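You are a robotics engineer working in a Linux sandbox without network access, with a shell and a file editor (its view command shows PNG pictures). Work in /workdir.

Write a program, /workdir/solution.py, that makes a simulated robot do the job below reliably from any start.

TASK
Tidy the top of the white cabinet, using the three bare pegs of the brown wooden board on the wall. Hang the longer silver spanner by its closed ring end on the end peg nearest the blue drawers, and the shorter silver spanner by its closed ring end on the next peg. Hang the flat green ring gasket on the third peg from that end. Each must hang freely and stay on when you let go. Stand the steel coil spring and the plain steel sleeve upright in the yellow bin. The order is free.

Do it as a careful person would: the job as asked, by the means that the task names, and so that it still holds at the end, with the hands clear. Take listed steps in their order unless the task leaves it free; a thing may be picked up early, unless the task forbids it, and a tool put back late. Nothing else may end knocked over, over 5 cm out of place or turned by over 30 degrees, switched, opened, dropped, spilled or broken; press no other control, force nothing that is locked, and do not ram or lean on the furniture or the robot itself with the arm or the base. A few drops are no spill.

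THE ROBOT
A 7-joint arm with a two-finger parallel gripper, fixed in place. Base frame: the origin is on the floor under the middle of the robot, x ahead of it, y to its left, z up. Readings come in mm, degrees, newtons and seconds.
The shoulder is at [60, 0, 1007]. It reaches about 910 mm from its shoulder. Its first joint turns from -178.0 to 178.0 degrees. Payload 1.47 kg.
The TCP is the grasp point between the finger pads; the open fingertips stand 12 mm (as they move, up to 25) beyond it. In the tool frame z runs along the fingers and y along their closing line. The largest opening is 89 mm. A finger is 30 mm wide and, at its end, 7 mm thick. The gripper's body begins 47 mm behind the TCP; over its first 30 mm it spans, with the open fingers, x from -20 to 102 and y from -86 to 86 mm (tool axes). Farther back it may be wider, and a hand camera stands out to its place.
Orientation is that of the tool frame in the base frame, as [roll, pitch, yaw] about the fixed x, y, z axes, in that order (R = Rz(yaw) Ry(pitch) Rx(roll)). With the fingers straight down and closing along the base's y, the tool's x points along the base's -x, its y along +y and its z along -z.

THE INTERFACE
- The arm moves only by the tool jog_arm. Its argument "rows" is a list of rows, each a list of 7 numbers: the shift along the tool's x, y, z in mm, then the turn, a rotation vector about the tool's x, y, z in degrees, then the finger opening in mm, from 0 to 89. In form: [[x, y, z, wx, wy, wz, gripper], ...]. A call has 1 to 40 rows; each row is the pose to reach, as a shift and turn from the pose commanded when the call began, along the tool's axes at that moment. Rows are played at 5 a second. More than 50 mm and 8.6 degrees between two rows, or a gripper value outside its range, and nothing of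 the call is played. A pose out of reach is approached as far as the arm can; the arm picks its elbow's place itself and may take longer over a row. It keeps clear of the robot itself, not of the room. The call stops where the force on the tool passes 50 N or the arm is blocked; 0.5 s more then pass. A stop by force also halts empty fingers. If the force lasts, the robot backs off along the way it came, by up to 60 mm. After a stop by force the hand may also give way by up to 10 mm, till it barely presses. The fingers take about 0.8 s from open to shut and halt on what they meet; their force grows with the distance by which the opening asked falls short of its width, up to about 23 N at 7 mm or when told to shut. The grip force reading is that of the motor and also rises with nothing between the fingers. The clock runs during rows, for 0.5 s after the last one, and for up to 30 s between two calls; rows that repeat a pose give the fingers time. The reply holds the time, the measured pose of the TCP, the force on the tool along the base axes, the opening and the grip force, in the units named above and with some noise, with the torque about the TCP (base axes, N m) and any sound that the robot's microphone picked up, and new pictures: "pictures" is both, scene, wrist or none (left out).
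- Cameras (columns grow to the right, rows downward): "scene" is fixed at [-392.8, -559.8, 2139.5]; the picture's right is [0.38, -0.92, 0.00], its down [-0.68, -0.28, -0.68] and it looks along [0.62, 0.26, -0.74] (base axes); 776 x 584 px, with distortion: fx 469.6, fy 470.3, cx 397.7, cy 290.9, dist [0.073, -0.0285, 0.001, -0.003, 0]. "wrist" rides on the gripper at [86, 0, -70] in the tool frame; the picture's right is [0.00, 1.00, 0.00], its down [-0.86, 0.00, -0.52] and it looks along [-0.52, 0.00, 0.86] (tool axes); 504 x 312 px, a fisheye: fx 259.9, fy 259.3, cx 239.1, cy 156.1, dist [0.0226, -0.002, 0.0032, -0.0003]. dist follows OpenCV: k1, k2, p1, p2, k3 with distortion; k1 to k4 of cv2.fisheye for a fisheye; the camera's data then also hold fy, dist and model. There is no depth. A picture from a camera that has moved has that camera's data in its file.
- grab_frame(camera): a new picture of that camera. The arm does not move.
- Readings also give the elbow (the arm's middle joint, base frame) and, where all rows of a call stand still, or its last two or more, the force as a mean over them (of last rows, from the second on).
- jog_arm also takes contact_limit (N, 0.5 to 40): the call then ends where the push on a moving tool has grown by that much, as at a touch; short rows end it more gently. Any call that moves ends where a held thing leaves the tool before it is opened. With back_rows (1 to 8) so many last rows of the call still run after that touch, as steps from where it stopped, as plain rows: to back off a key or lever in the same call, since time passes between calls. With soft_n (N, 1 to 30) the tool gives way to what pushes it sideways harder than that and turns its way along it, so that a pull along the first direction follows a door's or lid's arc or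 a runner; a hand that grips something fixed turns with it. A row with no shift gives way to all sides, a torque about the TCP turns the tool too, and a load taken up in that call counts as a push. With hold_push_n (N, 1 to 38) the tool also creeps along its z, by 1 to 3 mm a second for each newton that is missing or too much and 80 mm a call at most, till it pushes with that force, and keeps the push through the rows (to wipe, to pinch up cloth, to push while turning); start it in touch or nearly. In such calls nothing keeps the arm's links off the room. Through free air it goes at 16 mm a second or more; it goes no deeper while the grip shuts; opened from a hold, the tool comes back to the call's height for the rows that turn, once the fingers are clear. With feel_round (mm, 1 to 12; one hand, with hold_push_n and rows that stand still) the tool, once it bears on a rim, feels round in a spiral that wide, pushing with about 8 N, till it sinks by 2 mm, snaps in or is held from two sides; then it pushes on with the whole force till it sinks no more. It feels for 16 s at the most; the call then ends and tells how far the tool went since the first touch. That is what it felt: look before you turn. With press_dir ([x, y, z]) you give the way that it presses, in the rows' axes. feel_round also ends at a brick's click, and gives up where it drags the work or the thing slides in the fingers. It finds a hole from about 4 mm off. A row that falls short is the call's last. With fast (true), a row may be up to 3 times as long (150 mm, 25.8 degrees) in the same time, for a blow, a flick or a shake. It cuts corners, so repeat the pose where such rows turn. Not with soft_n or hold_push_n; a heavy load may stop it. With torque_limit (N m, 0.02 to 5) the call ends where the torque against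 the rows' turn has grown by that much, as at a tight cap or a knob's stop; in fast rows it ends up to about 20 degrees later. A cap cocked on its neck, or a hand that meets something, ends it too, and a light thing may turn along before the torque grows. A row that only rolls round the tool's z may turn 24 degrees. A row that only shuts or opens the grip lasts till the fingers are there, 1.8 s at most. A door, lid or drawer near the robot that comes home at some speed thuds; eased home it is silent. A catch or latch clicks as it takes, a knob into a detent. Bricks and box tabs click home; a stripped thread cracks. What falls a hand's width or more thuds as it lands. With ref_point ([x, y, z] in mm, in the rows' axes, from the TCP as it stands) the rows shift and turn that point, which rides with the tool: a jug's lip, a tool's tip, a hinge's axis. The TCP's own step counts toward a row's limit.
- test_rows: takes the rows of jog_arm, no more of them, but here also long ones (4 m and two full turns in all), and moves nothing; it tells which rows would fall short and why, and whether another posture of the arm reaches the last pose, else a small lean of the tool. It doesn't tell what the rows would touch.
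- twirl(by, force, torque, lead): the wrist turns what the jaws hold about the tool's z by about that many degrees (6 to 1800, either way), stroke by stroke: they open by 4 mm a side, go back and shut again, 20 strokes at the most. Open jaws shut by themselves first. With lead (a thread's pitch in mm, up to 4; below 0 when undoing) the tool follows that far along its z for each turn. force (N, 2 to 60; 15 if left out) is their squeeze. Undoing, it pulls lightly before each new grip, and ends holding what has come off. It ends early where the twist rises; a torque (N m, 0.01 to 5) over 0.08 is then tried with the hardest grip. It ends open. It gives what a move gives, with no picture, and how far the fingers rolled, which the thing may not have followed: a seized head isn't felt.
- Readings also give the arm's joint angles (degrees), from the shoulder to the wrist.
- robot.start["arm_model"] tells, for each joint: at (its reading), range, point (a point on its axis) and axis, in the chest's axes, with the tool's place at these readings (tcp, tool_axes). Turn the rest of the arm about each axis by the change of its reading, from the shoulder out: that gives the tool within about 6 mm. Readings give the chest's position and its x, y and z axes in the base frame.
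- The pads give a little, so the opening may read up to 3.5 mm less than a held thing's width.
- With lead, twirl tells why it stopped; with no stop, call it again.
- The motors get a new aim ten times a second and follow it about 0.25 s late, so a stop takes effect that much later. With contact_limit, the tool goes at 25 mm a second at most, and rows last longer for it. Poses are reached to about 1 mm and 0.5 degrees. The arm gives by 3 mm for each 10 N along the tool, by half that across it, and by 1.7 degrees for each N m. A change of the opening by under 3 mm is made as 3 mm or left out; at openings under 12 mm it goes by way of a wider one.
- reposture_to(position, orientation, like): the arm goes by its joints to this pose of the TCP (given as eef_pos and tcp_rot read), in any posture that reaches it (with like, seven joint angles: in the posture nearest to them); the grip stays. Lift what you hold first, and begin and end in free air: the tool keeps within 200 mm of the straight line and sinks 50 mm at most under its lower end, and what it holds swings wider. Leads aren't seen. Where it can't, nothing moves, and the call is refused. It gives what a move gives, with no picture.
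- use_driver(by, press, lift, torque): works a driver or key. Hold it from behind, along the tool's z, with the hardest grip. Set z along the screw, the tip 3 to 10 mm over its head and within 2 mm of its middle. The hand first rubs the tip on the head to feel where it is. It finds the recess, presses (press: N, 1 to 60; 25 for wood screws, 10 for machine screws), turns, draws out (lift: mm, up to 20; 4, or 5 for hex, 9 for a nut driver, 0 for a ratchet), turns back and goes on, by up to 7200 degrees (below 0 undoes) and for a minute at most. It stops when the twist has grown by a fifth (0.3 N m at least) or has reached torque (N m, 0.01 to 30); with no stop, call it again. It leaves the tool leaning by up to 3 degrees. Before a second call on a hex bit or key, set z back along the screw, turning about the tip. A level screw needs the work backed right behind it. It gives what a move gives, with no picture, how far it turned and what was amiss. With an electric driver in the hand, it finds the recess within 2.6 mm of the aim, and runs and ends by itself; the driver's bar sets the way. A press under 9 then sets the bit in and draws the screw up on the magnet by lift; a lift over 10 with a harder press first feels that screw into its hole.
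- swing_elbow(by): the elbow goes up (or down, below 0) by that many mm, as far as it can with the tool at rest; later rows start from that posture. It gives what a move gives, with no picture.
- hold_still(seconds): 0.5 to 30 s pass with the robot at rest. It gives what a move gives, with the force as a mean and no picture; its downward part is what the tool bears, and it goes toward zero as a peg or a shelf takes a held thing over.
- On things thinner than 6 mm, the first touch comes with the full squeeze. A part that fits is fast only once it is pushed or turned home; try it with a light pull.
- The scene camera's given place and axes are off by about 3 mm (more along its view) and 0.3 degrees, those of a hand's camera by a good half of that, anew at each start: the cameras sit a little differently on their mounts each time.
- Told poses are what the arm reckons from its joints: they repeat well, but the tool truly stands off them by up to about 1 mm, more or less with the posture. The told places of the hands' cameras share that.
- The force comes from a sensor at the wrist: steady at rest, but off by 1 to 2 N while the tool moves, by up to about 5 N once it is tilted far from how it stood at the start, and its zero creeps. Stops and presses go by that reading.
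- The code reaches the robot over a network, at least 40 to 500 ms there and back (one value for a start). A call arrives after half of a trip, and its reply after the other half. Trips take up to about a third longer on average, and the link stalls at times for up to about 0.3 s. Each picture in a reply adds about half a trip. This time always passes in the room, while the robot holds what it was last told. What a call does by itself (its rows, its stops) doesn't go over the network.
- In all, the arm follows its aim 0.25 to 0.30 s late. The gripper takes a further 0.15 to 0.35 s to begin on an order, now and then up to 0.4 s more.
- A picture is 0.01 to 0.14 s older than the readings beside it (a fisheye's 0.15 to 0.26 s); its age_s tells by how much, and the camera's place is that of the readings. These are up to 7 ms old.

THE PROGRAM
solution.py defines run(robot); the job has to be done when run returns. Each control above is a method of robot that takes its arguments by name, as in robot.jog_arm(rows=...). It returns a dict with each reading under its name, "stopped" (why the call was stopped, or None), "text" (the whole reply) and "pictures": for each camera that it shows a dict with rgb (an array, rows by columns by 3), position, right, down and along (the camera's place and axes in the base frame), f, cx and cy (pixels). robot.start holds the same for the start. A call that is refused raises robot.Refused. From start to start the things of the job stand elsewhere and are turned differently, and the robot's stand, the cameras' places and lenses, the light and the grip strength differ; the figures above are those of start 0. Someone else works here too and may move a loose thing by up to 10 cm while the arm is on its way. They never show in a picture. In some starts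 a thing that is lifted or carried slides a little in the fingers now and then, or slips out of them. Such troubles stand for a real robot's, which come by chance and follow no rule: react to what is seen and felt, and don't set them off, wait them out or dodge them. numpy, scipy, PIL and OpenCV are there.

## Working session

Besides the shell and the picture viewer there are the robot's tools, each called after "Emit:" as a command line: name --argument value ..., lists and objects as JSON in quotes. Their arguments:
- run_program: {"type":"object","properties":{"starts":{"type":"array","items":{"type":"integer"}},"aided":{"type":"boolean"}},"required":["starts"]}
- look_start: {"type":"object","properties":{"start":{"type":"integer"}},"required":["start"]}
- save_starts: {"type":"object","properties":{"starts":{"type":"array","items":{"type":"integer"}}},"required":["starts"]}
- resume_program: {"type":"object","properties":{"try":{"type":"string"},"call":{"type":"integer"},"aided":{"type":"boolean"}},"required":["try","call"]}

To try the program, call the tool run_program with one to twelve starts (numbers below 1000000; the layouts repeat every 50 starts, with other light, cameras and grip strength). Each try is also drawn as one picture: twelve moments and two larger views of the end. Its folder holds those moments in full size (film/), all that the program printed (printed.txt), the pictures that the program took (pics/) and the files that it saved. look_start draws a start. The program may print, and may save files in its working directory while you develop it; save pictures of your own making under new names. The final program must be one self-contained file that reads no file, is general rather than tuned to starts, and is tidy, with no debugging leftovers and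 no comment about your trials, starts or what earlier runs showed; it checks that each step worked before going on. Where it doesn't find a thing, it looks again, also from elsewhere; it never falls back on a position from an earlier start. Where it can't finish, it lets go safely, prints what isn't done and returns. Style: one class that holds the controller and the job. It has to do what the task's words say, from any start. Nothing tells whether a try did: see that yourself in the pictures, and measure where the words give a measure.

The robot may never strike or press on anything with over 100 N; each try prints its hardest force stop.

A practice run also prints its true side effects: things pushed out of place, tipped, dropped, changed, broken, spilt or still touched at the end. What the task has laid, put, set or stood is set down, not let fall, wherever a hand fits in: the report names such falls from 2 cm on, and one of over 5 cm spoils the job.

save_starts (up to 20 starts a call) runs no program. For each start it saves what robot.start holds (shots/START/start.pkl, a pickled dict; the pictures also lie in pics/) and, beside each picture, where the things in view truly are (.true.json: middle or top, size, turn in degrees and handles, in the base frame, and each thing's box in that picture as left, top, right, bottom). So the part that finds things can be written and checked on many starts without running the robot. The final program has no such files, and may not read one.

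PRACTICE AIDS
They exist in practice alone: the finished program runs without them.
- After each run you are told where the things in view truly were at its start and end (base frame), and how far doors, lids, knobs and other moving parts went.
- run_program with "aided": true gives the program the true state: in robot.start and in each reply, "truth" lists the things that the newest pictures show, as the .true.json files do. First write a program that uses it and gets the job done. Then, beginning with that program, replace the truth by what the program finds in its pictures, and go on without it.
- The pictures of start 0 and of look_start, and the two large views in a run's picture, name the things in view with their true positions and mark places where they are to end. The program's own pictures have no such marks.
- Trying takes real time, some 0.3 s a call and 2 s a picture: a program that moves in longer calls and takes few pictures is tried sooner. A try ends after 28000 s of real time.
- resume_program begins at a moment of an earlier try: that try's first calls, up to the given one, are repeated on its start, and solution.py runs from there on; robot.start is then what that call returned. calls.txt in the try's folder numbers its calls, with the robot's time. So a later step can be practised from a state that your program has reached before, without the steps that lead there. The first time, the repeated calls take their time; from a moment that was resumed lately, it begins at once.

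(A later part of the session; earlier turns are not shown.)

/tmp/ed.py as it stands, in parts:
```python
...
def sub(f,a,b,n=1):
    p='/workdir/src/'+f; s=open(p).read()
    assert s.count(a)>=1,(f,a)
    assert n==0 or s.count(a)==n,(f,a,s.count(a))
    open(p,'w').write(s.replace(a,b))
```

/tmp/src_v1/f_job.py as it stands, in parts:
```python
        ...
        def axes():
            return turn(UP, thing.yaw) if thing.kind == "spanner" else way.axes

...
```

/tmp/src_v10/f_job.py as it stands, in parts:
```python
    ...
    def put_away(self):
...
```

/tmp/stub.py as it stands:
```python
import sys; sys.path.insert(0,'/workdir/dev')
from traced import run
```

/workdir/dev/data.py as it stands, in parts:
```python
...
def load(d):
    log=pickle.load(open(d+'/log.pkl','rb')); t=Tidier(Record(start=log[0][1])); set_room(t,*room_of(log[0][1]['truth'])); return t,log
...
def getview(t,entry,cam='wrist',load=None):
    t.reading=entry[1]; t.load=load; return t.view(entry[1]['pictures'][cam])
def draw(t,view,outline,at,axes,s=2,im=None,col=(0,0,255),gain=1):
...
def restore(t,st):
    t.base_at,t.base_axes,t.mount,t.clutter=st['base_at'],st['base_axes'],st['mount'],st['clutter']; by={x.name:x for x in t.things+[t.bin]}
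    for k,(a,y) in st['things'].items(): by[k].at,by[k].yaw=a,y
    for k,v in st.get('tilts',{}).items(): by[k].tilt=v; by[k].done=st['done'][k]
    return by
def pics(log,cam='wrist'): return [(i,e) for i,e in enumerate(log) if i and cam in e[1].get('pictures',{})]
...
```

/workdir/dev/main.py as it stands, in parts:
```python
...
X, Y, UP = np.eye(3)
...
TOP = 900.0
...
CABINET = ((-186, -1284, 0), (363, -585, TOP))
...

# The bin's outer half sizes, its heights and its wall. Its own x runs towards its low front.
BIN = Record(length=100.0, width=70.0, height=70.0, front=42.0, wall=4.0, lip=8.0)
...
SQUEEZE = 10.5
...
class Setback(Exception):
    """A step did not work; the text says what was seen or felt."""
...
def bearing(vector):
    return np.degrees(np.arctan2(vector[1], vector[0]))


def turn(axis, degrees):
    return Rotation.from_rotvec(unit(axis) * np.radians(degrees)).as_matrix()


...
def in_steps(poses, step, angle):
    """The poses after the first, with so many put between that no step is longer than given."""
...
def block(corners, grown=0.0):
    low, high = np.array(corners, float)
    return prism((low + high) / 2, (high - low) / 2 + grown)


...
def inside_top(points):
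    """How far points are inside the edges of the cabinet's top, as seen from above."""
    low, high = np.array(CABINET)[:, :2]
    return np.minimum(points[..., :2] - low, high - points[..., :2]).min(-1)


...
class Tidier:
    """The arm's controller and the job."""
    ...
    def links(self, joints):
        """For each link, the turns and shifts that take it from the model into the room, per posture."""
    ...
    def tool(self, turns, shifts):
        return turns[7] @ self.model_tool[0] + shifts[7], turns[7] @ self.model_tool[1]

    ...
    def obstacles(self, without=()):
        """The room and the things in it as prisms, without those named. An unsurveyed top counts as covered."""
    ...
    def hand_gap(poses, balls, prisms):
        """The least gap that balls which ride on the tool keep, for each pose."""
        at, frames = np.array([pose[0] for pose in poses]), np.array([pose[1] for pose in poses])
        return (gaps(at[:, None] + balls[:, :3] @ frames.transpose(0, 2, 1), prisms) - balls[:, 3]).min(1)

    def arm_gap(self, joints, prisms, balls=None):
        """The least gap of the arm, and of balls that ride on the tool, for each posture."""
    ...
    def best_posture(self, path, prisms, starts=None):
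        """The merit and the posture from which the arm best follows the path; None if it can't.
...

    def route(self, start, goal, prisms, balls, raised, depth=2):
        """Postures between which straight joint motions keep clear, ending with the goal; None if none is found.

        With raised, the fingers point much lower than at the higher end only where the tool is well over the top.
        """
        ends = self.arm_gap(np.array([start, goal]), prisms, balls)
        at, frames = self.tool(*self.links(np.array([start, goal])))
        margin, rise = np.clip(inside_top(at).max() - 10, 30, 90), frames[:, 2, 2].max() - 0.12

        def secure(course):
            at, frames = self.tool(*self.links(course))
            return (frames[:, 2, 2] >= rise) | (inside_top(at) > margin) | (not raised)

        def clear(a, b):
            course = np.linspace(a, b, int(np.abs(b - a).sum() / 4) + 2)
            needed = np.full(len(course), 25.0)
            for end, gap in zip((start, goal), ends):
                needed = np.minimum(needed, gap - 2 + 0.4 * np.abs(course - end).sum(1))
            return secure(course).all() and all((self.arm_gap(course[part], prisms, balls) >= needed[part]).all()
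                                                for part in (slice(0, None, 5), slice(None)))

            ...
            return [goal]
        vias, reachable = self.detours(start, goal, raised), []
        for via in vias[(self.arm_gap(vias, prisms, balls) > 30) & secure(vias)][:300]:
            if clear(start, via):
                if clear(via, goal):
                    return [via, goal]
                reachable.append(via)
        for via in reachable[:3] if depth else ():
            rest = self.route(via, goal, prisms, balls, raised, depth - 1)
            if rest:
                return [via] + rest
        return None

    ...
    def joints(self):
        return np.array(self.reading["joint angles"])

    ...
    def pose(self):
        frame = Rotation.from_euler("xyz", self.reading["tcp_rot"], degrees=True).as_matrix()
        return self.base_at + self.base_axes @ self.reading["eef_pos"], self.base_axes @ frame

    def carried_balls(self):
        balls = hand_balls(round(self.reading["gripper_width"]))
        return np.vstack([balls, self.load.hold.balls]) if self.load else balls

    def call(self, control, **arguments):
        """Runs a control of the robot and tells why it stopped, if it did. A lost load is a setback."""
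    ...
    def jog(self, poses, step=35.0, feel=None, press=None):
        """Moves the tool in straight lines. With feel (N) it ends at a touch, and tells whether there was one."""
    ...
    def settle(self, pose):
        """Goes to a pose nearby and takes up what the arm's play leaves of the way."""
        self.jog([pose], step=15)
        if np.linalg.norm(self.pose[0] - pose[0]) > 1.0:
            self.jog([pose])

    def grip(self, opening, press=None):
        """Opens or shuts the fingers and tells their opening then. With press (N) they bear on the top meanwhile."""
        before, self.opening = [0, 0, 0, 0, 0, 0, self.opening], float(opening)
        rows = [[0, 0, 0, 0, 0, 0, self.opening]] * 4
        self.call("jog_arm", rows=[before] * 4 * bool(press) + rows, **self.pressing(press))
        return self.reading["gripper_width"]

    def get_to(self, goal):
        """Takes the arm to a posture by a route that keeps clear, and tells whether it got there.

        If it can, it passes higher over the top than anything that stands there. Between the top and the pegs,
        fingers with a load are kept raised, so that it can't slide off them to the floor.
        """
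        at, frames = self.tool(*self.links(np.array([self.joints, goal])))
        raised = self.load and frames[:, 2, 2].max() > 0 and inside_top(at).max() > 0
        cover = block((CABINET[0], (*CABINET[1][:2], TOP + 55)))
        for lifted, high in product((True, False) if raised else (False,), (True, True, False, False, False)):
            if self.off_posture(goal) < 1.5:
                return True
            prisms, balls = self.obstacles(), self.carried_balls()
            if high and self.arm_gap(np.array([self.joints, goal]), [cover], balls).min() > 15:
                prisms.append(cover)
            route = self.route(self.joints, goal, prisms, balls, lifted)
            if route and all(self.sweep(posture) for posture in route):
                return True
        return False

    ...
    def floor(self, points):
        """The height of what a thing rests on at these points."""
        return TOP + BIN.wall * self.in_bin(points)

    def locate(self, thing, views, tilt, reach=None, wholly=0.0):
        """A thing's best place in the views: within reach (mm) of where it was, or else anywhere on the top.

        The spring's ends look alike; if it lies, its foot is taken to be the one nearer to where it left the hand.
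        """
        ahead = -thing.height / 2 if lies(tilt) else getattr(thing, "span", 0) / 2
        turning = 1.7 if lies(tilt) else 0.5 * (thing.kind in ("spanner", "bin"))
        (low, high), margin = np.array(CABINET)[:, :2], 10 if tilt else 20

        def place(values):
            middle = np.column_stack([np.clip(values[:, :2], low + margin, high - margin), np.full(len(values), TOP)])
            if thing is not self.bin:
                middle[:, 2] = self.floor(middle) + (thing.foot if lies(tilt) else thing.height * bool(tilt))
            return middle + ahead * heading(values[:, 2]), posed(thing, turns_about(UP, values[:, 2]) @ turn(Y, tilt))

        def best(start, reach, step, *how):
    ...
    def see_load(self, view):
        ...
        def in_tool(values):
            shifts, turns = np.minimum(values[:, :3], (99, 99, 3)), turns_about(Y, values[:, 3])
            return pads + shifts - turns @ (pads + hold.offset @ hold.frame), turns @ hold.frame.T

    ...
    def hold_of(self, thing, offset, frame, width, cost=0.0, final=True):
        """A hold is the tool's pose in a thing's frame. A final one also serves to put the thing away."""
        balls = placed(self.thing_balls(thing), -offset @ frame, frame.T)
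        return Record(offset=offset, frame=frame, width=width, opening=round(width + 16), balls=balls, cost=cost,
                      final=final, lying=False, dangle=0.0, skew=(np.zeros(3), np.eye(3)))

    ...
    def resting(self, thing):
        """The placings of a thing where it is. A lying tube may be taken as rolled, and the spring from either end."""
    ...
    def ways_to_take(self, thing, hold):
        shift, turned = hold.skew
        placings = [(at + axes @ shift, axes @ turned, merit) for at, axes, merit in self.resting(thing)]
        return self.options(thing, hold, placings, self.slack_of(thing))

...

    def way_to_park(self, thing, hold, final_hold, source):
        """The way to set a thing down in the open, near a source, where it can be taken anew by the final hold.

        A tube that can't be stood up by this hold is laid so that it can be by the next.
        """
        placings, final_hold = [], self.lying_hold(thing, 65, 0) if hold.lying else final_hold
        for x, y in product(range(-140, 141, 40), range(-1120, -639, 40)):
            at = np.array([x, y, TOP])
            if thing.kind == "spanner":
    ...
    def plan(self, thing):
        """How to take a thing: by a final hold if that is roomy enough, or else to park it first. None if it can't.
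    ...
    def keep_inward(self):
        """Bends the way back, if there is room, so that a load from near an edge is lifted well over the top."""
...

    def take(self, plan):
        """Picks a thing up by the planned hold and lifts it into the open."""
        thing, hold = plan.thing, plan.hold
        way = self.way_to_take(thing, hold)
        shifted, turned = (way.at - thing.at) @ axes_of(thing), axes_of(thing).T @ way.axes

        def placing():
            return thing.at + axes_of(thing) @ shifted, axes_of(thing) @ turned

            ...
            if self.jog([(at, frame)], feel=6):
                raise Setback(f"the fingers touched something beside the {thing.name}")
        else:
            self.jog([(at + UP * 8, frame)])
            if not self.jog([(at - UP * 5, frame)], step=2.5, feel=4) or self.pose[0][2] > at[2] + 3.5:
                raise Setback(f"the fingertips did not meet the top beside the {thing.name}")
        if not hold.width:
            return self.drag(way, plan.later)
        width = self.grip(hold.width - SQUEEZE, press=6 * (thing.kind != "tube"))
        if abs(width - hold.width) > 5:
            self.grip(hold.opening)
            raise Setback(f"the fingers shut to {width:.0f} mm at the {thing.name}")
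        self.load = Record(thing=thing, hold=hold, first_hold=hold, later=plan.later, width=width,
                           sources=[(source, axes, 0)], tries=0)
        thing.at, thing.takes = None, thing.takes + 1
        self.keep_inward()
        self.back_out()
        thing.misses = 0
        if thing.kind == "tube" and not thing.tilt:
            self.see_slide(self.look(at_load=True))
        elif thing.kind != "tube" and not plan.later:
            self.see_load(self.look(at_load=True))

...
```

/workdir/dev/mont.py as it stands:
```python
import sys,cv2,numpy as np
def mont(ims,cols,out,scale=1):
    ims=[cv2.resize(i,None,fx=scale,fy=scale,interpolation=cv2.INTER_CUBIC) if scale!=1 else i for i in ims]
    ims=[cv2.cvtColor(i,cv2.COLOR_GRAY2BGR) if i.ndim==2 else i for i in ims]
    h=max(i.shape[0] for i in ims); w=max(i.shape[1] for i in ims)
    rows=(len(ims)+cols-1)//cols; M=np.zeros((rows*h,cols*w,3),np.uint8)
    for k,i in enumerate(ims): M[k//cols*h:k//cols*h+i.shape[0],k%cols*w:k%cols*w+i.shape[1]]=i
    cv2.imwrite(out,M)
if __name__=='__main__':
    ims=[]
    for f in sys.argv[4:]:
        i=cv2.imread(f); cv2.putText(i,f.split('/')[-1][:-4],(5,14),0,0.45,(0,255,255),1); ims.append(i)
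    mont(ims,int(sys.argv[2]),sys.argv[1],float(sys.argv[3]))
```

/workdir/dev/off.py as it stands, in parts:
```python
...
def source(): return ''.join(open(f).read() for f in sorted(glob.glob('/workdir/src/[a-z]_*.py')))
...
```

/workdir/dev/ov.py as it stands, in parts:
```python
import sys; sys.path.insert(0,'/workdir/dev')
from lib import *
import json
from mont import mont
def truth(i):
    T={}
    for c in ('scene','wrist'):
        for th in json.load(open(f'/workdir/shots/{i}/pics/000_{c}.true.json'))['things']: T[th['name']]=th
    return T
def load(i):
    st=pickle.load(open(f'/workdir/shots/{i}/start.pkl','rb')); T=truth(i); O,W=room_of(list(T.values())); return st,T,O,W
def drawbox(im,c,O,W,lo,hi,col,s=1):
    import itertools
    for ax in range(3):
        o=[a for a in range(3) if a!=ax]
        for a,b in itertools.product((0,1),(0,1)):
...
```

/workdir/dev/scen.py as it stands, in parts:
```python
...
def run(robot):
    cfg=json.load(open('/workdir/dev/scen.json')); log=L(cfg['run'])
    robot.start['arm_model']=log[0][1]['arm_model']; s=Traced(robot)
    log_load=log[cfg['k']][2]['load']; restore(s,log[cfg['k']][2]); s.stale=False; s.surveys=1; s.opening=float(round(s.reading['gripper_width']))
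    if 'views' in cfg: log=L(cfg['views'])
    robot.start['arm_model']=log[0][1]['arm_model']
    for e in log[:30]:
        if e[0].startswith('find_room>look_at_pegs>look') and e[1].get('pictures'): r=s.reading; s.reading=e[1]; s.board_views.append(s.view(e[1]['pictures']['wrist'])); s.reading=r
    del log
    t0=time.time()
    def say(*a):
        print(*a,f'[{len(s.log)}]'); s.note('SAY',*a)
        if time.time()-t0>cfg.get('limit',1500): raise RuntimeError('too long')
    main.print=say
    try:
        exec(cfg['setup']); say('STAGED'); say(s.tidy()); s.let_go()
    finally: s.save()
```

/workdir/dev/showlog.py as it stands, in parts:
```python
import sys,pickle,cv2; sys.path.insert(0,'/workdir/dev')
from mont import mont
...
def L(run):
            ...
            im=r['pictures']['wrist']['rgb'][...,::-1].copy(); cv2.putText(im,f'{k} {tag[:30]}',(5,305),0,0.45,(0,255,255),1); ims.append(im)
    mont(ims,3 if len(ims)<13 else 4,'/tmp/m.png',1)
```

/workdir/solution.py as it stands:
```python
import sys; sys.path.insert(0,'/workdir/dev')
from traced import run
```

```bash
cd /workdir; cat > /tmp/e2.py <<'E'
exec(open('/tmp/ed.py').read())
sub('c_motion.py','''    def route(self, start, goal, prisms, balls, raised, depth=2):
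        """Postures between which straight joint motions keep clear, ending with the goal; None if none is found.

        With raised, the fingers point much lower than at the higher end only where the tool is well over the top.
        """
        ends = self.arm_gap(np.array([start, goal]), prisms, balls)
        at, frames = self.tool(*self.links(np.array([start, goal])))
        margin, rise = np.clip(inside_top(at).max() - 10, 30, 90), frames[:, 2, 2].max() - 0.12

        def secure(course):
            at, frames = self.tool(*self.links(course))
            return (frames[:, 2, 2] >= rise) | (inside_top(at) > margin) | (not raised)
''','''    def route(self, start, goal, prisms, balls, careful, depth=2):
        """Postures between which straight joint motions keep clear, ending with the goal; None if none is found.

        A careful route makes no needless swing upwards or out over the floor. Where it has to cross the floor,
        between the top and the pegs, the fingers are kept raised, so that a load can't slide off them.
        """
        ends = self.arm_gap(np.array([start, goal]), prisms, balls)
        at, frames = self.tool(*self.links(np.array([start, goal])))
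        inside, ceiling, rise = inside_top(at), at[:, 2].max() + 35, frames[:, 2, 2].max()
        raised = careful and rise > 0 and inside.max() > 0

        def secure(course):
            at, frames = self.tool(*self.links(course))
            if raised:
                return (frames[:, 2, 2] >= rise - 0.12) | (inside_top(at) > np.clip(inside.max() - 10, 30, 90))
            return (at[:, 2] < ceiling) & (inside_top(at) > min(inside.min() - 25, 60)) | (not careful)
''')
sub('c_motion.py',"self.route(via, goal, prisms, balls, raised, depth - 1)","self.route(via, goal, prisms, balls, careful, depth - 1)")
sub('c_motion.py','''        If it can, it passes higher over the top than anything that stands there. Between the top and the pegs,
        fingers with a load are kept raised, so that it can't slide off them to the floor.
        """
        at, frames = self.tool(*self.links(np.array([self.joints, goal])))
        raised = self.load and frames[:, 2, 2].max() > 0 and inside_top(at).max() > 0
        cover = block((CABINET[0], (*CABINET[1][:2], TOP + 55)))
        for lifted, high in product((True, False) if raised else (False,), (True, True, False, False, False)):
''','''        If it can, it passes higher over the top than anything that stands there, and with a load by a careful route.
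        """
        cover = block((CABINET[0], (*CABINET[1][:2], TOP + 55)))
        for careful, high in product((True, False) if self.load else (False,), (True, True, False, False, False)):
''')
sub('c_motion.py',"route = self.route(self.joints, goal, prisms, balls, lifted)","route = self.route(self.joints, goal, prisms, balls, careful)")

# the gasket's deeper hold
sub('a_head.py','''# The bin's outer half sizes''','''# A thin ring is held by no more than its thickness till the fingers reach past it, beyond an edge of the top:
# how far beyond the edge their midst is then, and how much deeper they go.
OVERHANG, DEEPER = 29.0, 9.0

# The bin's outer half sizes''')
sub('e_plan.py',"final=final, lying=False, dangle=0.0, skew","final=final, lying=False, dangle=0.0, depth=0.0, skew")
sub('e_plan.py','''        shift, turned = hold.skew
        placings = [(at + axes @ shift, axes @ turned, merit) for at, axes, merit in self.resting(thing)]
''','''        """The options to take a thing by a hold. The gasket is best pinched where it faces the top's front edge."""
        shift, turned = hold.skew
        placings = [(at + axes @ shift, axes @ turned, merit) for at, axes, merit in self.resting(thing)]
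        if thing is self.gasket and hold.width:
            placings = [(at, axes, merit - 2 - axes[0] @ hold.offset / 20) for at, axes, merit in placings
                        if inside_top(at + axes @ hold.offset) > 0]
''')
sub('e_plan.py','''    def way_to_park(self''','''    def way_to_edge(self):
        """The shortest clear slide that brings the fingers with the gasket beyond an edge of the top, if any."""
        (at, frame), hold, (low, high) = self.pose, self.load.hold, np.array(CABINET)
        outward, prisms = bearing(frame @ (hold.offset @ hold.frame)), self.obstacles(["top"])
        ends = [((low[0] - OVERHANG, y), 180) for y in np.arange(low[1] + 60, high[1] - 60, 20)]
        ends += [((x, high[1] + OVERHANG), 90) for x in np.arange(low[0] + 60, high[0] - 60, 20)]
        for spot, facing in sorted(ends, key=lambda end: np.linalg.norm(end[0] - at[:2])):
            path = [(at + UP * 3, frame), (np.array([*spot, at[2] + 3]), turn(UP, facing - outward) @ frame)]
            gap = self.hand_gap(in_steps(path, 8, 8), self.carried_balls(), prisms)
            if gap.min() > min(8, gap[0] - 1) and self.best_posture(path, prisms, self.joints[None]):
                return path
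        return None

    def way_to_park(self''')
sub('f_job.py','''        width = self.grip(hold.width - SQUEEZE, press=6 * (thing.kind != "tube"))
        if abs(width - hold.width) > 5:
            self.grip(hold.opening)
            raise Setback(f"the fingers shut to {width:.0f} mm at the {thing.name}")
        self.load = Record(thing=thing, hold=hold, first_hold=hold, later=plan.later, width=width,
                           sources=[(source, axes, 0)], tries=0)
        thing.at, thing.takes = None, thing.takes + 1
        self.keep_inward()
''','''        self.pinch(thing, hold, 6 * (thing.kind != "tube"), later=plan.later, sources=[(source, axes, 0)])
        thing.at, thing.takes = None, thing.takes + 1
        if thing is self.gasket:
            self.deepen()
        self.keep_inward()
''')
sub('f_job.py','''    def take(self, plan):''','''    def pinch(self, thing, hold, press=None, later=None, sources=()):
        """Shuts the fingers on a thing, which is the load from then on."""
        width = self.grip(hold.width - SQUEEZE, press)
        if abs(width - hold.width) > 5:
            self.grip(hold.opening)
            raise Setback(f"the fingers shut to {width:.0f} mm at the {thing.name}")
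        self.load = Record(thing=thing, hold=hold, first_hold=hold, later=later, width=width, sources=sources, tries=0)

    def deepen(self):
        """Slides the gasket's wall out over an edge, takes it deeper there and brings it back over the top."""
        load, path, (source, _) = self.load, self.way_to_edge(), self.pose
        if not path:
            return
        way_back, (at, frame) = self.way_back, path[-1]
        self.jog(path, step=15)
        self.way_back = in_steps([(at + UP * 100, frame), (at, frame)], 10, 8)
        self.settle((at - UP * 2, frame))
        self.load = None
        self.grip(load.hold.width + 8)
        self.shift(-UP * (DEEPER + 1), step=2.5, feel=3)
        depth = max(source[2] - self.pose[0][2], 0)
        hold = self.hold_of(load.thing, load.hold.offset - UP * depth, load.hold.frame, load.hold.width)
        hold.depth = depth
        self.pinch(load.thing, hold, sources=load.sources)
        self.jog([(point + UP * 2, frame) for point, frame in path[::-1]], step=15)
        self.way_back = way_back

    def take(self, plan):''')
sub('d_see.py',"np.minimum(values[:, :3], (99, 99, 3))","np.minimum(values[:, :3], (99, 99, 3 + hold.depth))")
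sub('d_see.py',"np.array(CABINET)[:, :2], 10 if tilt else 20","np.array(CABINET)[:, :2], 8 if tilt or thing is self.gasket else 20")
E
python /tmp/e2.py; python dev/off.py; awk 'length>120' dev/main.py; sed -n '/def keep_inward/,/def pinch/p' src/f_job.py | head -3; grep -n "PLAN ring" runs/050_start112/calls.log; grep -n -A3 "PLAN ring" runs/050_start112/calls.log | cut -c1-120
```

```text
    def keep_inward(self):
        """Bends the way back, if there is room, so that a load from near an edge is lifted well over the top."""
        at, (low, high), prisms = self.pose[0], np.array(CABINET), self.obstacles(["top"])
244:PLAN ring gasket tilt 0  cost 0 merit 39 
244:PLAN ring gasket tilt 0  cost 0 merit 39 
245-205 take>travel>get_to>sweep rep 0 t 390.6 at [  -7.7 -601.8 1114.5] q [-55   0  -4 101  34  73 -62] F [-0.1, 0.2, -
246-206 take>travel>get_to>sweep rep 0 t 392.3 at [ -48.7 -866.6 1023.4] q [-77  16   3  88  -1  76 -29] F [-0.1, 0.1, -
247-207 take>grip jog 4 t 395.0 at [ -48.7 -866.9 1023.8] q [-77  16   3  87  -1  77 -29] F [-0.1, 0.5, -0.3] w 43.7   r
```

```bash
cd /workdir; cat > /tmp/e3.py <<'E'
exec(open('/tmp/ed.py').read())
sub('f_job.py','''        self.jog([(point + UP * 2, frame) for point, frame in path[::-1]], step=15)
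        self.way_back = way_back
''','''        self.jog([(at + UP * 2, frame)])
        self.way_back = way_back
        self.jog([(source + UP * 5, path[0][1])], step=15)
''')
E
python /tmp/e3.py; python dev/off.py; sed -n '203,205p' runs/050_start112/calls.txt; echo '{"run":"50_112","k":204,"limit":1500,"setup":"s.sleeve.done=s.spring.done=False; s.things=s.things[:3]"}' > dev/scen.json; printf "import sys; sys.path.insert(0,'/workdir/dev')\nfrom scen import run\n" > /tmp/scenstub.py; cp /tmp/scenstub.py solution.py
```

```text
203 387.1 s hold_still
204 387.3 s grab_frame
205 390.6 s reposture_to
```

Emit:
resume_program --try "050_start112" --call 204 --aided true

```text
start 112: the program ran to its end; ended at 474 s after 49 calls; force stops 0; side effects: none; picture: runs/051_start112/film.png
truly, at the start (base frame, mm): twenty-two millimeter ring spanner middle [469.0, -444.0, 903.0], turned -51.0 degrees; seal ring board sixth peg top [827.0, 13.0, 1404.0], turned -135.0 degrees; fourteen millimeter ring spanner middle [277.0, -443.0, 903.0], turned -66.0 degrees; seal ring board fifth peg top [735.0, 105.0, 1404.0], turned -135.0 degrees; ring gasket middle [180.0, -567.0, 901.0], turned -54.0 degrees; seal ring board fourth peg top [643.0, 197.0, 1404.0], turned -135.0 degrees; seal spring middle [401.0, -687.0, 925.0], turned 159.0 degrees; yellow parts bin middle [99.0, -791.0, 935.0], turned -55.0 degrees; sleeve for shrinking middle [491.0, -655.0, 935.0], turned -57.0 degrees; o-ring middle [552.0, 290.0, 1379.0], turned 135.0 degrees; o-ring middle [563.0, 301.0, 1379.0], turned 135.0 degrees
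truly, at the end (base frame, mm): twenty-two millimeter ring spanner middle [829.0, 15.0, 1267.0], turned -71.0 degrees; seal ring board sixth peg top [827.0, 13.0, 1404.0], turned -135.0 degrees; fourteen millimeter ring spanner middle [736.0, 106.0, 1311.0], turned 20.0 degrees; seal ring board fifth peg top [735.0, 105.0, 1404.0], turned -135.0 degrees; ring gasket middle [640.0, 196.0, 1370.0], turned -45.0 degrees; seal ring board fourth peg top [643.0, 197.0, 1404.0], turned -135.0 degrees; seal spring middle [401.0, -687.0, 925.0], turned 159.0 degrees; yellow parts bin middle [99.0, -791.0, 935.0], turned -55.0 degrees; sleeve for shrinking middle [491.0, -655.0, 935.0], turned -57.0 degrees; o-ring middle [552.0, 290.0, 1379.0], turned 135.0 degrees; o-ring middle [563.0, 301.0, 1379.0], turned 135.0 degrees; o-ring middle [460.0, 382.0, 1379.0], turned 135.0 degrees; o-ring middle [471.0, 393.0, 1379.0], turned 135.0 degrees; o-ring middle [368.0, 474.0, 1379.0], turned 135.0 degrees; o-ring middle [379.0, 485.0, 1379.0], turned 135.0 degrees
truly, parts that move: o-ring drawer bank number nineteen drawer slides from 0 (shut) to 158 (open) mm: 0 at the start, 0 to 0 on the way, 0 at the end; o-ring drawer bank number twenty-five drawer slides from 0 (shut) to 158 (open) mm: 0 at the start, 0 to 0 on the way, 0 at the end; o-ring drawer bank number thirty-two drawer slides from 0 (shut) to 158 (open) mm: 0 at the start, 0 to 0 on the way, 0 at the end; o-ring drawer bank number thirty-three drawer slides from 0 (shut) to 158 (open) mm: 0 at the start, 0 to 0 on the way, 0 at the end; o-ring drawer bank number twenty-six drawer slides from 0 (shut) to 158 (open) mm: 0 at the start, 0 to 0 on the way, 0 at the end; o-ring drawer bank number thirty-one drawer slides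 from 0 (shut) to 158 (open) mm: 0 at the start, 0 to 0 on the way, 0 at the end; o-ring drawer bank number twenty-seven drawer slides from 0 (shut) to 158 (open) mm: 0 at the start, 0 to 0 on the way, 0 at the end; o-ring drawer bank number twenty drawer slides from 0 (shut) to 158 (open) mm: 0 at the start, 0 to 0 on the way, 0 at the end
STAGED [1]
True [50]
```

```bash
cd /workdir; f=runs/051_start112/calls.log; grep -v "locate" $f | sed 's/>sweep>in_halves//g; s/ real.*//' | cut -c1-170 | sed -n '8,60p'; cat > /tmp/p.py <<'E'
import sys; sys.path.insert(0,'/workdir/dev')
from data import *
from showlog import L
np.set_printoptions(precision=2,suppress=True)
ims=[]
for r in sys.argv[1:]:
    log=L(r); t=Tidier(Record(start=log[0][1]))
    es=[(i,e) for i,e in pics(log) if e[2]['load'] and e[2]['load'][0]=='ring gasket']
    for i,e in (es[0],es[-1]):
        restore(t,e[2]); t.reading=e[1]; at,fr=t.pose
        x=[x for x in e[1]['truth'] if x['name']=='ring gasket'][0]
        c=(t.base_at+t.base_axes@np.array(x['centre'])-at)@fr
        print(r,i,e[1]['gripper_width'],c,x['tilt'])
        im=e[1]['pictures']['wrist']['rgb'][100:300,100:380,::-1]
        im=cv2.resize(np.clip(im*1.6,0,255).astype(np.uint8),None,fx=2,fy=2,interpolation=cv2.INTER_CUBIC); cv2.putText(im,f"{r} w{e[1]['gripper_width']}",(5,20),0,.6,(0,255,255),1); ims.append(im)
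mont(ims[:6],2,'/tmp/m.png',1)
E
python /tmp/p.py 51_112
```

```text
8 take>go_in>see_around>look ['wrist']
9 take>go_in>jog jog 5 t 404.4 at [ -89.7 -907.7  933.4] q [ -78   16   -3  102    1   62 -126] F [-0.2, 0.3, -0.1] w 43.7  
11 take>go_in>see_around>look ['wrist']
12 take>jog jog 1 t 407.3 at [ -89.1 -908.   930.9] q [ -77   16   -3  102    0   61 -126] F [0.0, 0.2, -0.2] w 43.7  
13 take>jog jog 5 t 409.1 at [ -89.3 -908.9  923.7] q [ -78   17   -3  103    1   60 -126] F [0.0, 0.4, 0.4] w 43.7 stopped in row 5: the force on the tool changed by as 
14 take>pinch>grip jog 8 t 412.3 at [ -88.9 -909.8  925. ] q [ -78   17   -3  103    1   60 -126] F [-1.3, 1.6, 5.2] w 27.6  
15 take>deepen>jog jog 10 t 415.0 at [-215.6 -904.4  925. ] q [ -81   -2   -8  126    0   55 -134] F [0.3, -0.5, 2.6] w 27.6  
16 take>deepen>settle>jog jog 1 t 416.0 at [-215.3 -903.4  925.2] q [ -81   -2   -8  126    0   55 -134] F [-0.3, 0.6, 0.9] w 27.6  
17 take>deepen>settle>jog jog 1 t 416.9 at [-214.1 -903.2  926.2] q [ -81   -2   -8  126    0   56 -134] F [0.1, 0.4, -0.5] w 27.6  
18 take>deepen>grip jog 4 t 418.9 at [-214.  -903.1  926.1] q [ -81   -2   -8  126    0   56 -134] F [-0.1, 0.5, -0.2] w 35.6  
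19 take>deepen>shift>jog jog 4 t 420.5 at [-214.6 -903.5  916.6] q [ -81   -1   -8  127    0   54 -134] F [-0.8, 0.1, 1.3] w 35.6  
20 take>deepen>pinch>grip jog 4 t 422.4 at [-214.4 -903.8  917.2] q [ -81   -1   -8  126    0   54 -134] F [0.1, 0.7, 2.3] w 27.3  
21 take>deepen>jog jog 1 t 423.4 at [-215.1 -903.4  928.5] q [ -81   -2   -8  126    0   56 -134] F [0.4, 0.1, -0.4] w 27.3  
22 take>deepen>jog jog 9 t 425.9 at [ -88.6 -909.5  930.4] q [ -76   16   -5  102    2   61 -126] F [0.0, 0.3, -0.5] w 27.3  
23 take>back_out>jog jog 10 t 428.7 at [ -67.2 -908.4 1023.4] q [ -75   17   -5   86    2   77 -126] F [-0.3, 0.3, -0.5] w 26.0  
25 take>look ['wrist']
   fit take>see_load 0.46 [-0.9  0.2  8.1 -1. ]
26 hang>travel>get_to>sweep>jog jog 15 t 434.7 at [  -5.9 -698.2 1127.9] q [ -75   -2   -2  113   68   71 -110] F [-0.2, -0.3, -0.7] w 26.0  
27 hang>travel>get_to>sweep rep 0 t 435.9 at [  -4.7 -698.8 1127.6] q [ -75   -2   -2  113   68   71 -110] F [-0.3, -0.2, -0.4] w 26.0  
28 hang>travel>get_to>sweep>jog jog 15 t 439.6 at [ -44.1 -725.9 1241.8] q [-64 -22 -11 141 135  64 -93] F [0.3, -0.7, -0.3] w 25.5  
29 hang>travel>get_to>sweep rep 0 t 440.6 at [ -44.3 -725.8 1241.7] q [-64 -22 -11 141 135  64 -94] F [0.1, -0.7, -0.3] w 25.5  
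30 hang>travel>get_to>sweep>jog jog 15 t 444.4 at [ -65.5 -394.6 1322.8] q [ -47  -25    8  133  135   62 -104] F [0.1, -0.6, -0.4] w 25.5  
31 hang>travel>get_to>sweep rep 0 t 445.6 at [ -65.  -395.5 1323. ] q [ -35  -25   -1  132  133   59 -107] F [0.1, -0.4, -0.2] w 25.5  
32 hang>travel>get_to>sweep>jog jog 10 t 448.4 at [-160.4 -250.3 1361.8] q [ -28  -26    9  128  133   58 -112] F [-0.1, -0.6, -0.3] w 25.5  
33 hang>travel>get_to>sweep rep 0 t 449.4 at [-160.  -251.7 1362.4] q [ -22  -26    4  128  132   56 -113] F [0.0, -0.5, -0.5] w 25.5  
34 hang>travel>get_to>sweep>jog jog 10 t 452.2 at [-301.7 -147.3 1400.7] q [ -15  -28   14  124  133   56 -118] F [0.1, -0.4, -0.3] w 25.5  
35 hang>travel>get_to>sweep rep 0 t 453.3 at [-301.5 -147.2 1399. ] q [  -9  -27   11  124  132   54 -119] F [-0.1, -0.3, -0.4] w 25.5  
37 hang>aim_at_peg>look ['wrist']
   fit hang>aim_at_peg>see_load 0.49 [-0.2 -0.1 -1.2  1. ]
38 hang>settle>jog jog 2 t 456.2 at [-300.7 -129.3 1404.4] q [ -10  -25   12  120  130   51 -118] F [0.1, -0.3, -0.4] w 25.5  
40 hang>aim_at_peg>look ['wrist']
   fit hang>aim_at_peg>see_load 0.47 [ 0.2  0.1 -0.7  1.6]
   fit hang>aim_at_peg>see_tip 0.48 [-259.8  -85.1 1415.8]
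41 hang>settle>jog jog 1 t 458.9 at [-301.2 -118.3 1402.8] q [  -9  -23   14  118  130   49 -118] F [-0.1, -0.4, -0.4] w 25.5  
42 hang>jog jog 20 t 463.6 at [-300.2  -51.8 1385.6] q [  -8  -13   21  103  106   34 -100] F [-0.2, -0.6, -0.3] w 25.5  
43 hang>shift>jog jog 19 t 466.2 at [-300.4  -52.2 1371.7] q [  -8  -14   20  106  109   35 -103] F [0.1, -0.2, 0.5] w 25.5 stopped in row 9: the force on the tool change
44 hang>grip jog 4 t 468.3 at [-300.4  -52.2 1371.8] q [  -8  -14   20  106  109   35 -103] F [0.0, 0.1, 0.1] w 43.7  
45 hang>shift>jog jog 6 t 470.3 at [-300.4 -162.  1371.6] q [-10 -31   9 122 103  47 -97] F [0.0, -0.5, -0.1] w 43.7  
47 hang>confirm>look ['wrist']
   fit hang>confirm>seen_done 0.42 [-52.6   0.8   5.    4.4]
49 confirm>look ['wrist']
   fit confirm>seen_done 0.45 [-39.8  -0.8  -2.2   0.2]
   fit confirm>seen_done 0.47 [-40.2  -0.6   0.8   0.5]
   fit confirm>seen_done 0.42 [-52.4   0.9   4.8   4.2]
SAY True
51_112 25 26.0 [ 0.1  41.05 20.72] 1
51_112 40 25.5 [-0.53 40.33 12.94] 114
```

View /tmp/m.png

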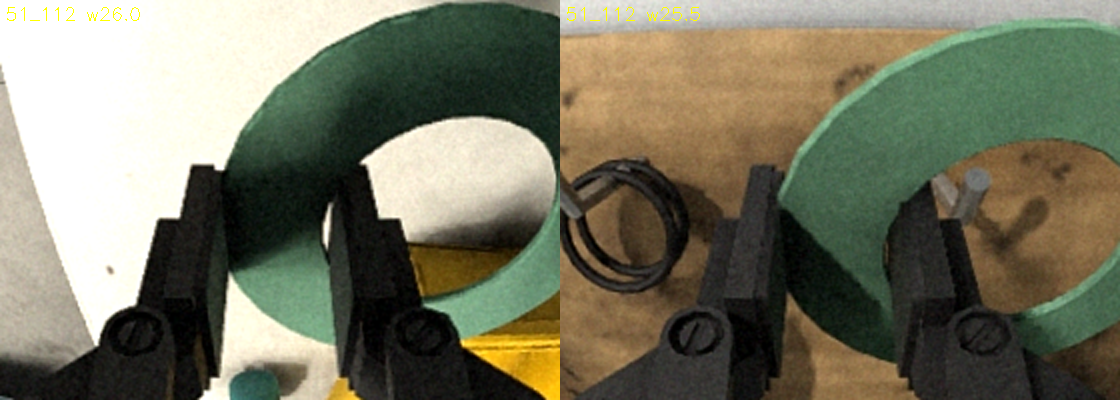

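```bash
cd /workdir; cat > /tmp/e4.py <<'E'
exec(open('/tmp/ed.py').read())
sub('f_job.py','''        self.jog(path, step=15)
        self.way_back = in_steps([(at + UP * 100''','''        self.settle(path[0])
        self.jog(path[1:], step=15)
        self.way_back = in_steps([(at + UP * 100''')
E
python /tmp/e4.py; python dev/off.py
for s in 050_start118 050_start115 050_start119 047_start106; do echo $s; grep -A1 -E "PLAN (coil|sleeve)" runs/$s/calls.log | grep -v "^--" | cut -c1-60 | head -4; done
cat >> dev/scen.py <<'E'
def one_carry(s,th,squeeze):
    main.SQUEEZE=squeeze; s.tidy=lambda:None
    try: s.take(s.plan(th)); print('force',s.reading['finger_force'],s.reading['gripper_width']); s.put_away(); print('no slip')
    except Setback as e: print(e,s.pose[0],s.reading['finger_force']); s.call('hold_still',seconds=3.0)
    s.load=None; s.way_back=[]
E
```

```text
050_start118
PLAN coil spring tilt 40  cost 5 merit 27 
187 take>travel>get_to>sweep rep 0 t 310.9 at [  25.2 -480.3
PLAN coil spring tilt 35  cost 5 merit 29 
222 take>travel>get_to>sweep rep 0 t 374.6 at [  77.2 -683.1
050_start115
PLAN sleeve tilt 35  cost 7 merit 28 
177 take>travel>get_to>sweep rep 0 t 308.1 at [   6.2 -608. 
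PLAN coil spring tilt 35  cost 4 merit 28 
210 take>travel>get_to>sweep rep 0 t 377.7 at [  74.6 -811.9
050_start119
PLAN coil spring tilt 40  cost 5 merit 22 
197 take>travel>get_to>sweep rep 0 t 331.6 at [ -31.8 -546.6
PLAN coil spring tilt 40  cost 5 merit 21 
237 take>travel>get_to>sweep rep 0 t 400.0 at [ -109.1 -1025
047_start106
PLAN coil spring tilt 40  cost 5 merit 31 
184 take>travel>get_to>sweep>in_halves>sweep rep 0 t 341.5 a
PLAN sleeve tilt 45  cost 9 merit 27 
218 take>travel>get_to>sweep rep 0 t 422.8 at [  45.1 -779.1
```

```bash
cd /workdir; cat > dev/scen.py.new <<'E'
E
rm dev/scen.py.new; python - <<'E'
s=open('/workdir/dev/scen.py').read()
s=s.replace("cfg=json.load(open('/workdir/dev/scen.json')); log=L(cfg['run'])","""cfg=json.load(open('/workdir/dev/scen.json'))
    if isinstance(cfg,list): cfg=[c for c in cfg if abs(L(c['run'])[c['k']][1]['time']-robot.start['time'])<1.5][0]
    log=L(cfg['run'])""")
open('/workdir/dev/scen.py','w').write(s)
import json
json.dump([dict(run=r,k=k,setup=f"one_carry(s,s.{t},5.0)") for r,k,t in(('50_118',186,'spring'),('50_115',176,'sleeve'),('47_106',183,'spring'))],open('/workdir/dev/scen.json','w'))
E
grep -A3 "left the fingers" runs/047_start106/calls.log | head -3 | cut -c1-100; grep TRUTH runs/047_start106/calls.log
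```

```text
SAY Setback: the coil spring left the fingers.
199 back_out>jog jog 10 t 375.1 at [  91.6 -845.2 1038.4] q [-12   3 -13 119   2  18  -2] F [0.4, -0
200 open_hand>grip jog 4 t 377.3 at [  91.6 -845.3 1038.4] q [-12   3 -13 119   2  18  -2] F [0.6, -
   TRUTH moved long [586.0, -48.0, 903.0] [542.0, -58.0, 903.0] tilt 0
   TRUTH moved spring [815.0, -355.0, 925.0] [755.0, -287.0, 922.0] tilt 90
   TRUTH moved spring [755.0, -287.0, 922.0] [461.0, -40.0, 922.0] tilt 90
   TRUTH moved spring [461.0, -40.0, 922.0] [410.0, -83.0, 922.0] tilt 90
   TRUTH moved spring [410.0, -83.0, 922.0] [467.0, -137.0, 925.0] tilt 180
```

Emit:
resume_program --try "050_start118" --call 186 --aided true

```text
start 118: the program ran to its end; ended at 336 s after 15 calls; force stops 0; side effects: none; picture: runs/052_start118/film.png
truly, at the start (base frame, mm): twenty-two millimeter ring spanner middle [314.0, -342.0, 903.0], turned -45.0 degrees; seal ring board sixth peg top [756.0, 84.0, 1404.0], turned -135.0 degrees; fourteen millimeter ring spanner middle [188.0, -437.0, 903.0], turned -44.0 degrees; seal ring board fifth peg top [664.0, 176.0, 1404.0], turned -135.0 degrees; ring gasket middle [57.0, -431.0, 901.0], turned -144.0 degrees; seal ring board fourth peg top [572.0, 268.0, 1404.0], turned -135.0 degrees; seal spring middle [460.0, -578.0, 925.0], turned 49.0 degrees; yellow parts bin middle [-2.0, -751.0, 935.0], turned -119.0 degrees; sleeve for shrinking middle [341.0, -755.0, 935.0], turned -103.0 degrees; o-ring middle [481.0, 361.0, 1379.0], turned 135.0 degrees
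truly, at the end (base frame, mm): twenty-two millimeter ring spanner middle [759.0, 86.0, 1267.0], turned -41.0 degrees; seal ring board sixth peg top [756.0, 84.0, 1404.0], turned -135.0 degrees; fourteen millimeter ring spanner middle [665.0, 178.0, 1311.0], turned -170.0 degrees; seal ring board fifth peg top [664.0, 176.0, 1404.0], turned -135.0 degrees; ring gasket middle [568.0, 266.0, 1370.0], turned -45.0 degrees; seal ring board fourth peg top [572.0, 268.0, 1404.0], turned -135.0 degrees; seal spring middle [441.0, -532.0, 925.0], turned 67.0 degrees; yellow parts bin middle [-2.0, -751.0, 935.0], turned -119.0 degrees; sleeve for shrinking middle [341.0, -755.0, 935.0], turned -103.0 degrees; o-ring drawer bank number thirty-two drawer middle [435.0, -531.0, 1251.0], slid to 0.0 (shut 0.0, open 158.0); o-ring drawer bank number thirty-three drawer middle [326.0, -640.0, 1251.0], slid to 0.0 (shut 0.0, open 158.0); o-ring drawer bank number thirty-one drawer middle [545.0, -421.0, 1251.0], slid to 0.0 (shut 0.0, open 158.0); o-ring drawer bank number twenty-six drawer middle [435.0, -531.0, 1346.0], slid to 0.0 (shut 0.0, open 158.0); seal parts cabinet carbon rings drawer middle [119.0, -544.0, 794.0], slid to 0.0 (shut 0.0, open 396.0); o-ring drawer bank number twenty-seven drawer middle [326.0, -640.0, 1346.0], slid to 0.0 (shut 0.0, open 158.0); o-ring drawer bank number twenty-five drawer middle [545.0, -421.0, 1346.0], slid to 0.0 (shut 0.0, open 158.0)
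truly, parts that move: o-ring drawer bank number nineteen drawer slides from 0 (shut) to 158 (open) mm: 0 at the start, 0 to 0 on the way, 0 at the end; o-ring drawer bank number twenty-five drawer slides from 0 (shut) to 158 (open) mm: 0 at the start, 0 to 0 on the way, 0 at the end; o-ring drawer bank number thirteen drawer slides from 0 (shut) to 158 (open) mm: 0 at the start, 0 to 0 on the way, 0 at the end; o-ring drawer bank number thirty-one drawer slides from 0 (shut) to 158 (open) mm: 0 at the start, 0 to 0 on the way, 0 at the end; o-ring drawer bank number twenty-six drawer slides from 0 (shut) to 158 (open) mm: 0 at the start, 0 to 0 on the way, 0 at the end; o-ring drawer bank number thirty-two drawer slides from 0 (shut) to 158 (open) mm: 0 at the start, 0 to 0 on the way, 0 at the end; o-ring drawer bank number twenty drawer slides from 0 (shut) to 158 (open) mm: 0 at the start, 0 to 0 on the way, 0 at the end; o-ring drawer bank number thirty-three drawer slides from 0 (shut) to 158 (open) mm: 0 at the start, 0 to 0 on the way, 0 at the end
the coil spring left the fingers [ 198.  -717.6  994.8] 0.0
STAGED [16]
None [16]
```

Emit:
resume_program --try "050_start115" --call 176 --aided true

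```text
start 115: the program ran to its end; ended at 318 s after 6 calls; force stops 0; side effects: none; picture: runs/053_start115/film.png
truly, at the start (base frame, mm): twenty-two millimeter ring spanner middle [316.0, -452.0, 903.0], turned -45.0 degrees; seal ring board sixth peg top [721.0, -22.0, 1404.0], turned -135.0 degrees; fourteen millimeter ring spanner middle [194.0, -538.0, 903.0], turned 52.0 degrees; seal ring board fifth peg top [629.0, 70.0, 1404.0], turned -135.0 degrees; ring gasket middle [81.0, -528.0, 901.0], turned -135.0 degrees; seal ring board fourth peg top [537.0, 162.0, 1404.0], turned -135.0 degrees; seal spring middle [243.0, -634.0, 925.0], turned 133.0 degrees; yellow parts bin middle [35.0, -778.0, 935.0], turned 67.0 degrees; sleeve for shrinking middle [378.0, -629.0, 935.0], turned 100.0 degrees; o-ring middle [446.0, 255.0, 1379.0], turned 135.0 degrees; o-ring middle [457.0, 266.0, 1379.0], turned 135.0 degrees; o-ring middle [354.0, 347.0, 1379.0], turned 135.0 degrees; o-ring middle [365.0, 358.0, 1379.0], turned 135.0 degrees
truly, at the end (base frame, mm): twenty-two millimeter ring spanner middle [722.0, -21.0, 1267.0], turned -97.0 degrees; seal ring board sixth peg top [721.0, -22.0, 1404.0], turned -135.0 degrees; fourteen millimeter ring spanner middle [630.0, 71.0, 1311.0], turned 7.0 degrees; seal ring board fifth peg top [629.0, 70.0, 1404.0], turned -135.0 degrees; ring gasket middle [534.0, 159.0, 1374.0], turned -46.0 degrees; seal ring board fourth peg top [537.0, 162.0, 1404.0], turned -135.0 degrees; seal spring middle [243.0, -634.0, 925.0], turned 133.0 degrees; yellow parts bin middle [35.0, -778.0, 935.0], turned 67.0 degrees; sleeve for shrinking middle [378.0, -629.0, 935.0], turned 100.0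 degrees; o-ring drawer bank number thirty-one drawer middle [509.0, -527.0, 1251.0], slid to 0.0 (shut 0.0, open 158.0); o-ring drawer bank number thirty-two drawer middle [400.0, -637.0, 1251.0], slid to 0.0 (shut 0.0, open 158.0); carbon seal ring middle [131.0, -426.0, 769.0], turned 125.0 degrees; o-ring drawer bank number twenty-five drawer middle [509.0, -527.0, 1346.0], slid to 0.0 (shut 0.0, open 158.0); o-ring drawer bank number twenty-six drawer middle [400.0, -637.0, 1346.0], slid to 0.0 (shut 0.0, open 158.0); o-ring drawer bank number thirty-three drawer middle [290.0, -746.0, 1251.0], slid to 0.0 (shut 0.0, open 158.0); seal parts cabinet carbon rings drawer middle [84.0, -650.0, 794.0], slid to 0.0 (shut 0.0, open 396.0)
truly, parts that move: o-ring drawer bank number nineteen drawer slides from 0 (shut) to 158 (open) mm: 0 at the start, 0 to 0 on the way, 0 at the end; o-ring drawer bank number thirteen drawer slides from 0 (shut) to 158 (open) mm: 0 at the start, 0 to 0 on the way, 0 at the end; o-ring drawer bank number thirty-two drawer slides from 0 (shut) to 158 (open) mm: 0 at the start, 0 to 0 on the way, 0 at the end; o-ring drawer bank number thirty-three drawer slides from 0 (shut) to 158 (open) mm: 0 at the start, 0 to 0 on the way, 0 at the end; o-ring drawer bank number twenty-six drawer slides from 0 (shut) to 158 (open) mm: 0 at the start, 0 to 0 on the way, 0 at the end; o-ring drawer bank number thirty-one drawer slides from 0 (shut) to 158 (open) mm: 0 at the start, 0 to 0 on the way, 0 at the end; o-ring drawer bank number twenty-seven drawer slides from 0 (shut) to 158 (open) mm: 0 at the start, 0 to 0 on the way, 0 at the end; o-ring drawer bank number twenty-five drawer slides from 0 (shut) to 158 (open) mm: 0 at the start, 0 to 0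 on the way, 0 at the end
the coil spring is not seen where it was [  87.2 -716.8 1037.7] 0.1
STAGED [7]
None [7]
```

Emit:
resume_program --try "047_start106" --call 183 --aided true

```text
start 106: the program ran to its end; ended at 376 s after 16 calls; force stops 0; side effects: spring tipped; picture: runs/054_start106/film.png
truly, at the start (base frame, mm): twenty-two millimeter ring spanner middle [586.0, -48.0, 903.0], turned -179.0 degrees; seal ring board sixth peg top [525.0, 544.0, 1404.0], turned -90.0 degrees; fourteen millimeter ring spanner middle [502.0, -145.0, 903.0], turned 0.0 degrees; seal ring board fifth peg top [395.0, 544.0, 1404.0], turned -90.0 degrees; ring gasket middle [474.0, -267.0, 901.0], turned 33.0 degrees; seal ring board fourth peg top [265.0, 544.0, 1404.0], turned -90.0 degrees; seal spring middle [815.0, -355.0, 925.0], turned -53.0 degrees; yellow parts bin middle [592.0, -521.0, 935.0], turned -9.0 degrees; sleeve for shrinking middle [799.0, -172.0, 935.0], turned -53.0 degrees; o-ring drawer bank number thirty-one drawer middle [733.0, 38.0, 1251.0], slid to 0.0 (shut 0.0, open 158.0); o-ring drawer bank number twenty-five drawer middle [733.0, 38.0, 1346.0], slid to 0.0 (shut 0.0, open 158.0); o-ring drawer bank number thirty-two drawer middle [733.0, -117.0, 1251.0], slid to 0.0 (shut 0.0, open 158.0); o-ring drawer bank number twenty-six drawer middle [733.0, -117.0, 1346.0], slid to 0.0 (shut 0.0, open 158.0)
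truly, at the end (base frame, mm): twenty-two millimeter ring spanner middle [525.0, 547.0, 1267.0], turned 107.0 degrees; seal ring board sixth peg top [525.0, 544.0, 1404.0], turned -90.0 degrees; fourteen millimeter ring spanner middle [395.0, 545.0, 1311.0], turned -171.0 degrees; seal ring board fifth peg top [395.0, 544.0, 1404.0], turned -90.0 degrees; ring gasket middle [265.0, 543.0, 1374.0], turned 180.0 degrees; seal ring board fourth peg top [265.0, 544.0, 1404.0], turned -90.0 degrees; seal spring middle [685.0, -351.0, 922.0], turned -43.0 degrees; yellow parts bin middle [592.0, -521.0, 935.0], turned -9.0 degrees; sleeve for shrinking middle [799.0, -172.0, 935.0], turned -53.0 degrees; o-ring drawer bank number thirty-three drawer middle [733.0, -272.0, 1251.0], slid to 0.0 (shut 0.0, open 158.0); o-ring drawer bank number thirty-four drawer middle [733.0, -427.0, 1251.0], slid to 0.0 (shut 0.0, open 158.0); seal parts cabinet carbon rings drawer middle [519.0, -350.0, 794.0], slid to 0.0 (shut 0.0, open 396.0); o-ring drawer bank number thirty-two drawer middle [733.0, -117.0, 1251.0], slid to 0.0 (shut 0.0, open 158.0); o-ring drawer bank number twenty-seven drawer middle [733.0, -272.0, 1346.0], slid to 0.0 (shut 0.0, open 158.0); packing foam middle [780.0, -620.0, 913.0]; o-ring drawer bank number twenty-eight drawer middle [733.0, -427.0, 1346.0], slid to 0.0 (shut 0.0, open 158.0)
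truly, parts that move: o-ring drawer bank number thirty-one drawer slides from 0 (shut) to 158 (open) mm: 0 at the start, 0 to 0 on the way, 0 at the end; o-ring drawer bank number twenty-five drawer slides from 0 (shut) to 158 (open) mm: 0 at the start, 0 to 0 on the way, 0 at the end; o-ring drawer bank number thirty-two drawer slides from 0 (shut) to 158 (open) mm: 0 at the start, 0 to 0 on the way, 0 at the end; o-ring drawer bank number twenty-six drawer slides from 0 (shut) to 158 (open) mm: 0 at the start, 0 to 0 on the way, 0 at the end; o-ring drawer bank number thirty-three drawer slides from 0 (shut) to 158 (open) mm: 0 at the start, 0 to 0 on the way, 0 at the end; o-ring drawer bank number twenty-seven drawer slides from 0 (shut) to 158 (open) mm: 0 at the start, 0 to 0 on the way, 0 at the end; o-ring drawer bank number twenty drawer slides from 0 (shut) to 158 (open) mm: 0 at the start, 0 to 0 on the way, 0 at the end; o-ring drawer bank number thirty-four drawer slides from 0 (shut) to 158 (open) mm: 0 at the start, 0 to 0 on the way, 0 at the end
the coil spring left the fingers [ 163.2 -880.  1012.2] 0.1
STAGED [17]
None [17]
```

```bash
cd /workdir; cp /tmp/stub.py solution.py; cp -r src /tmp/src_v11; python dev/off.py; awk 'length>120' dev/main.py | wc -l
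```

```text
0
```

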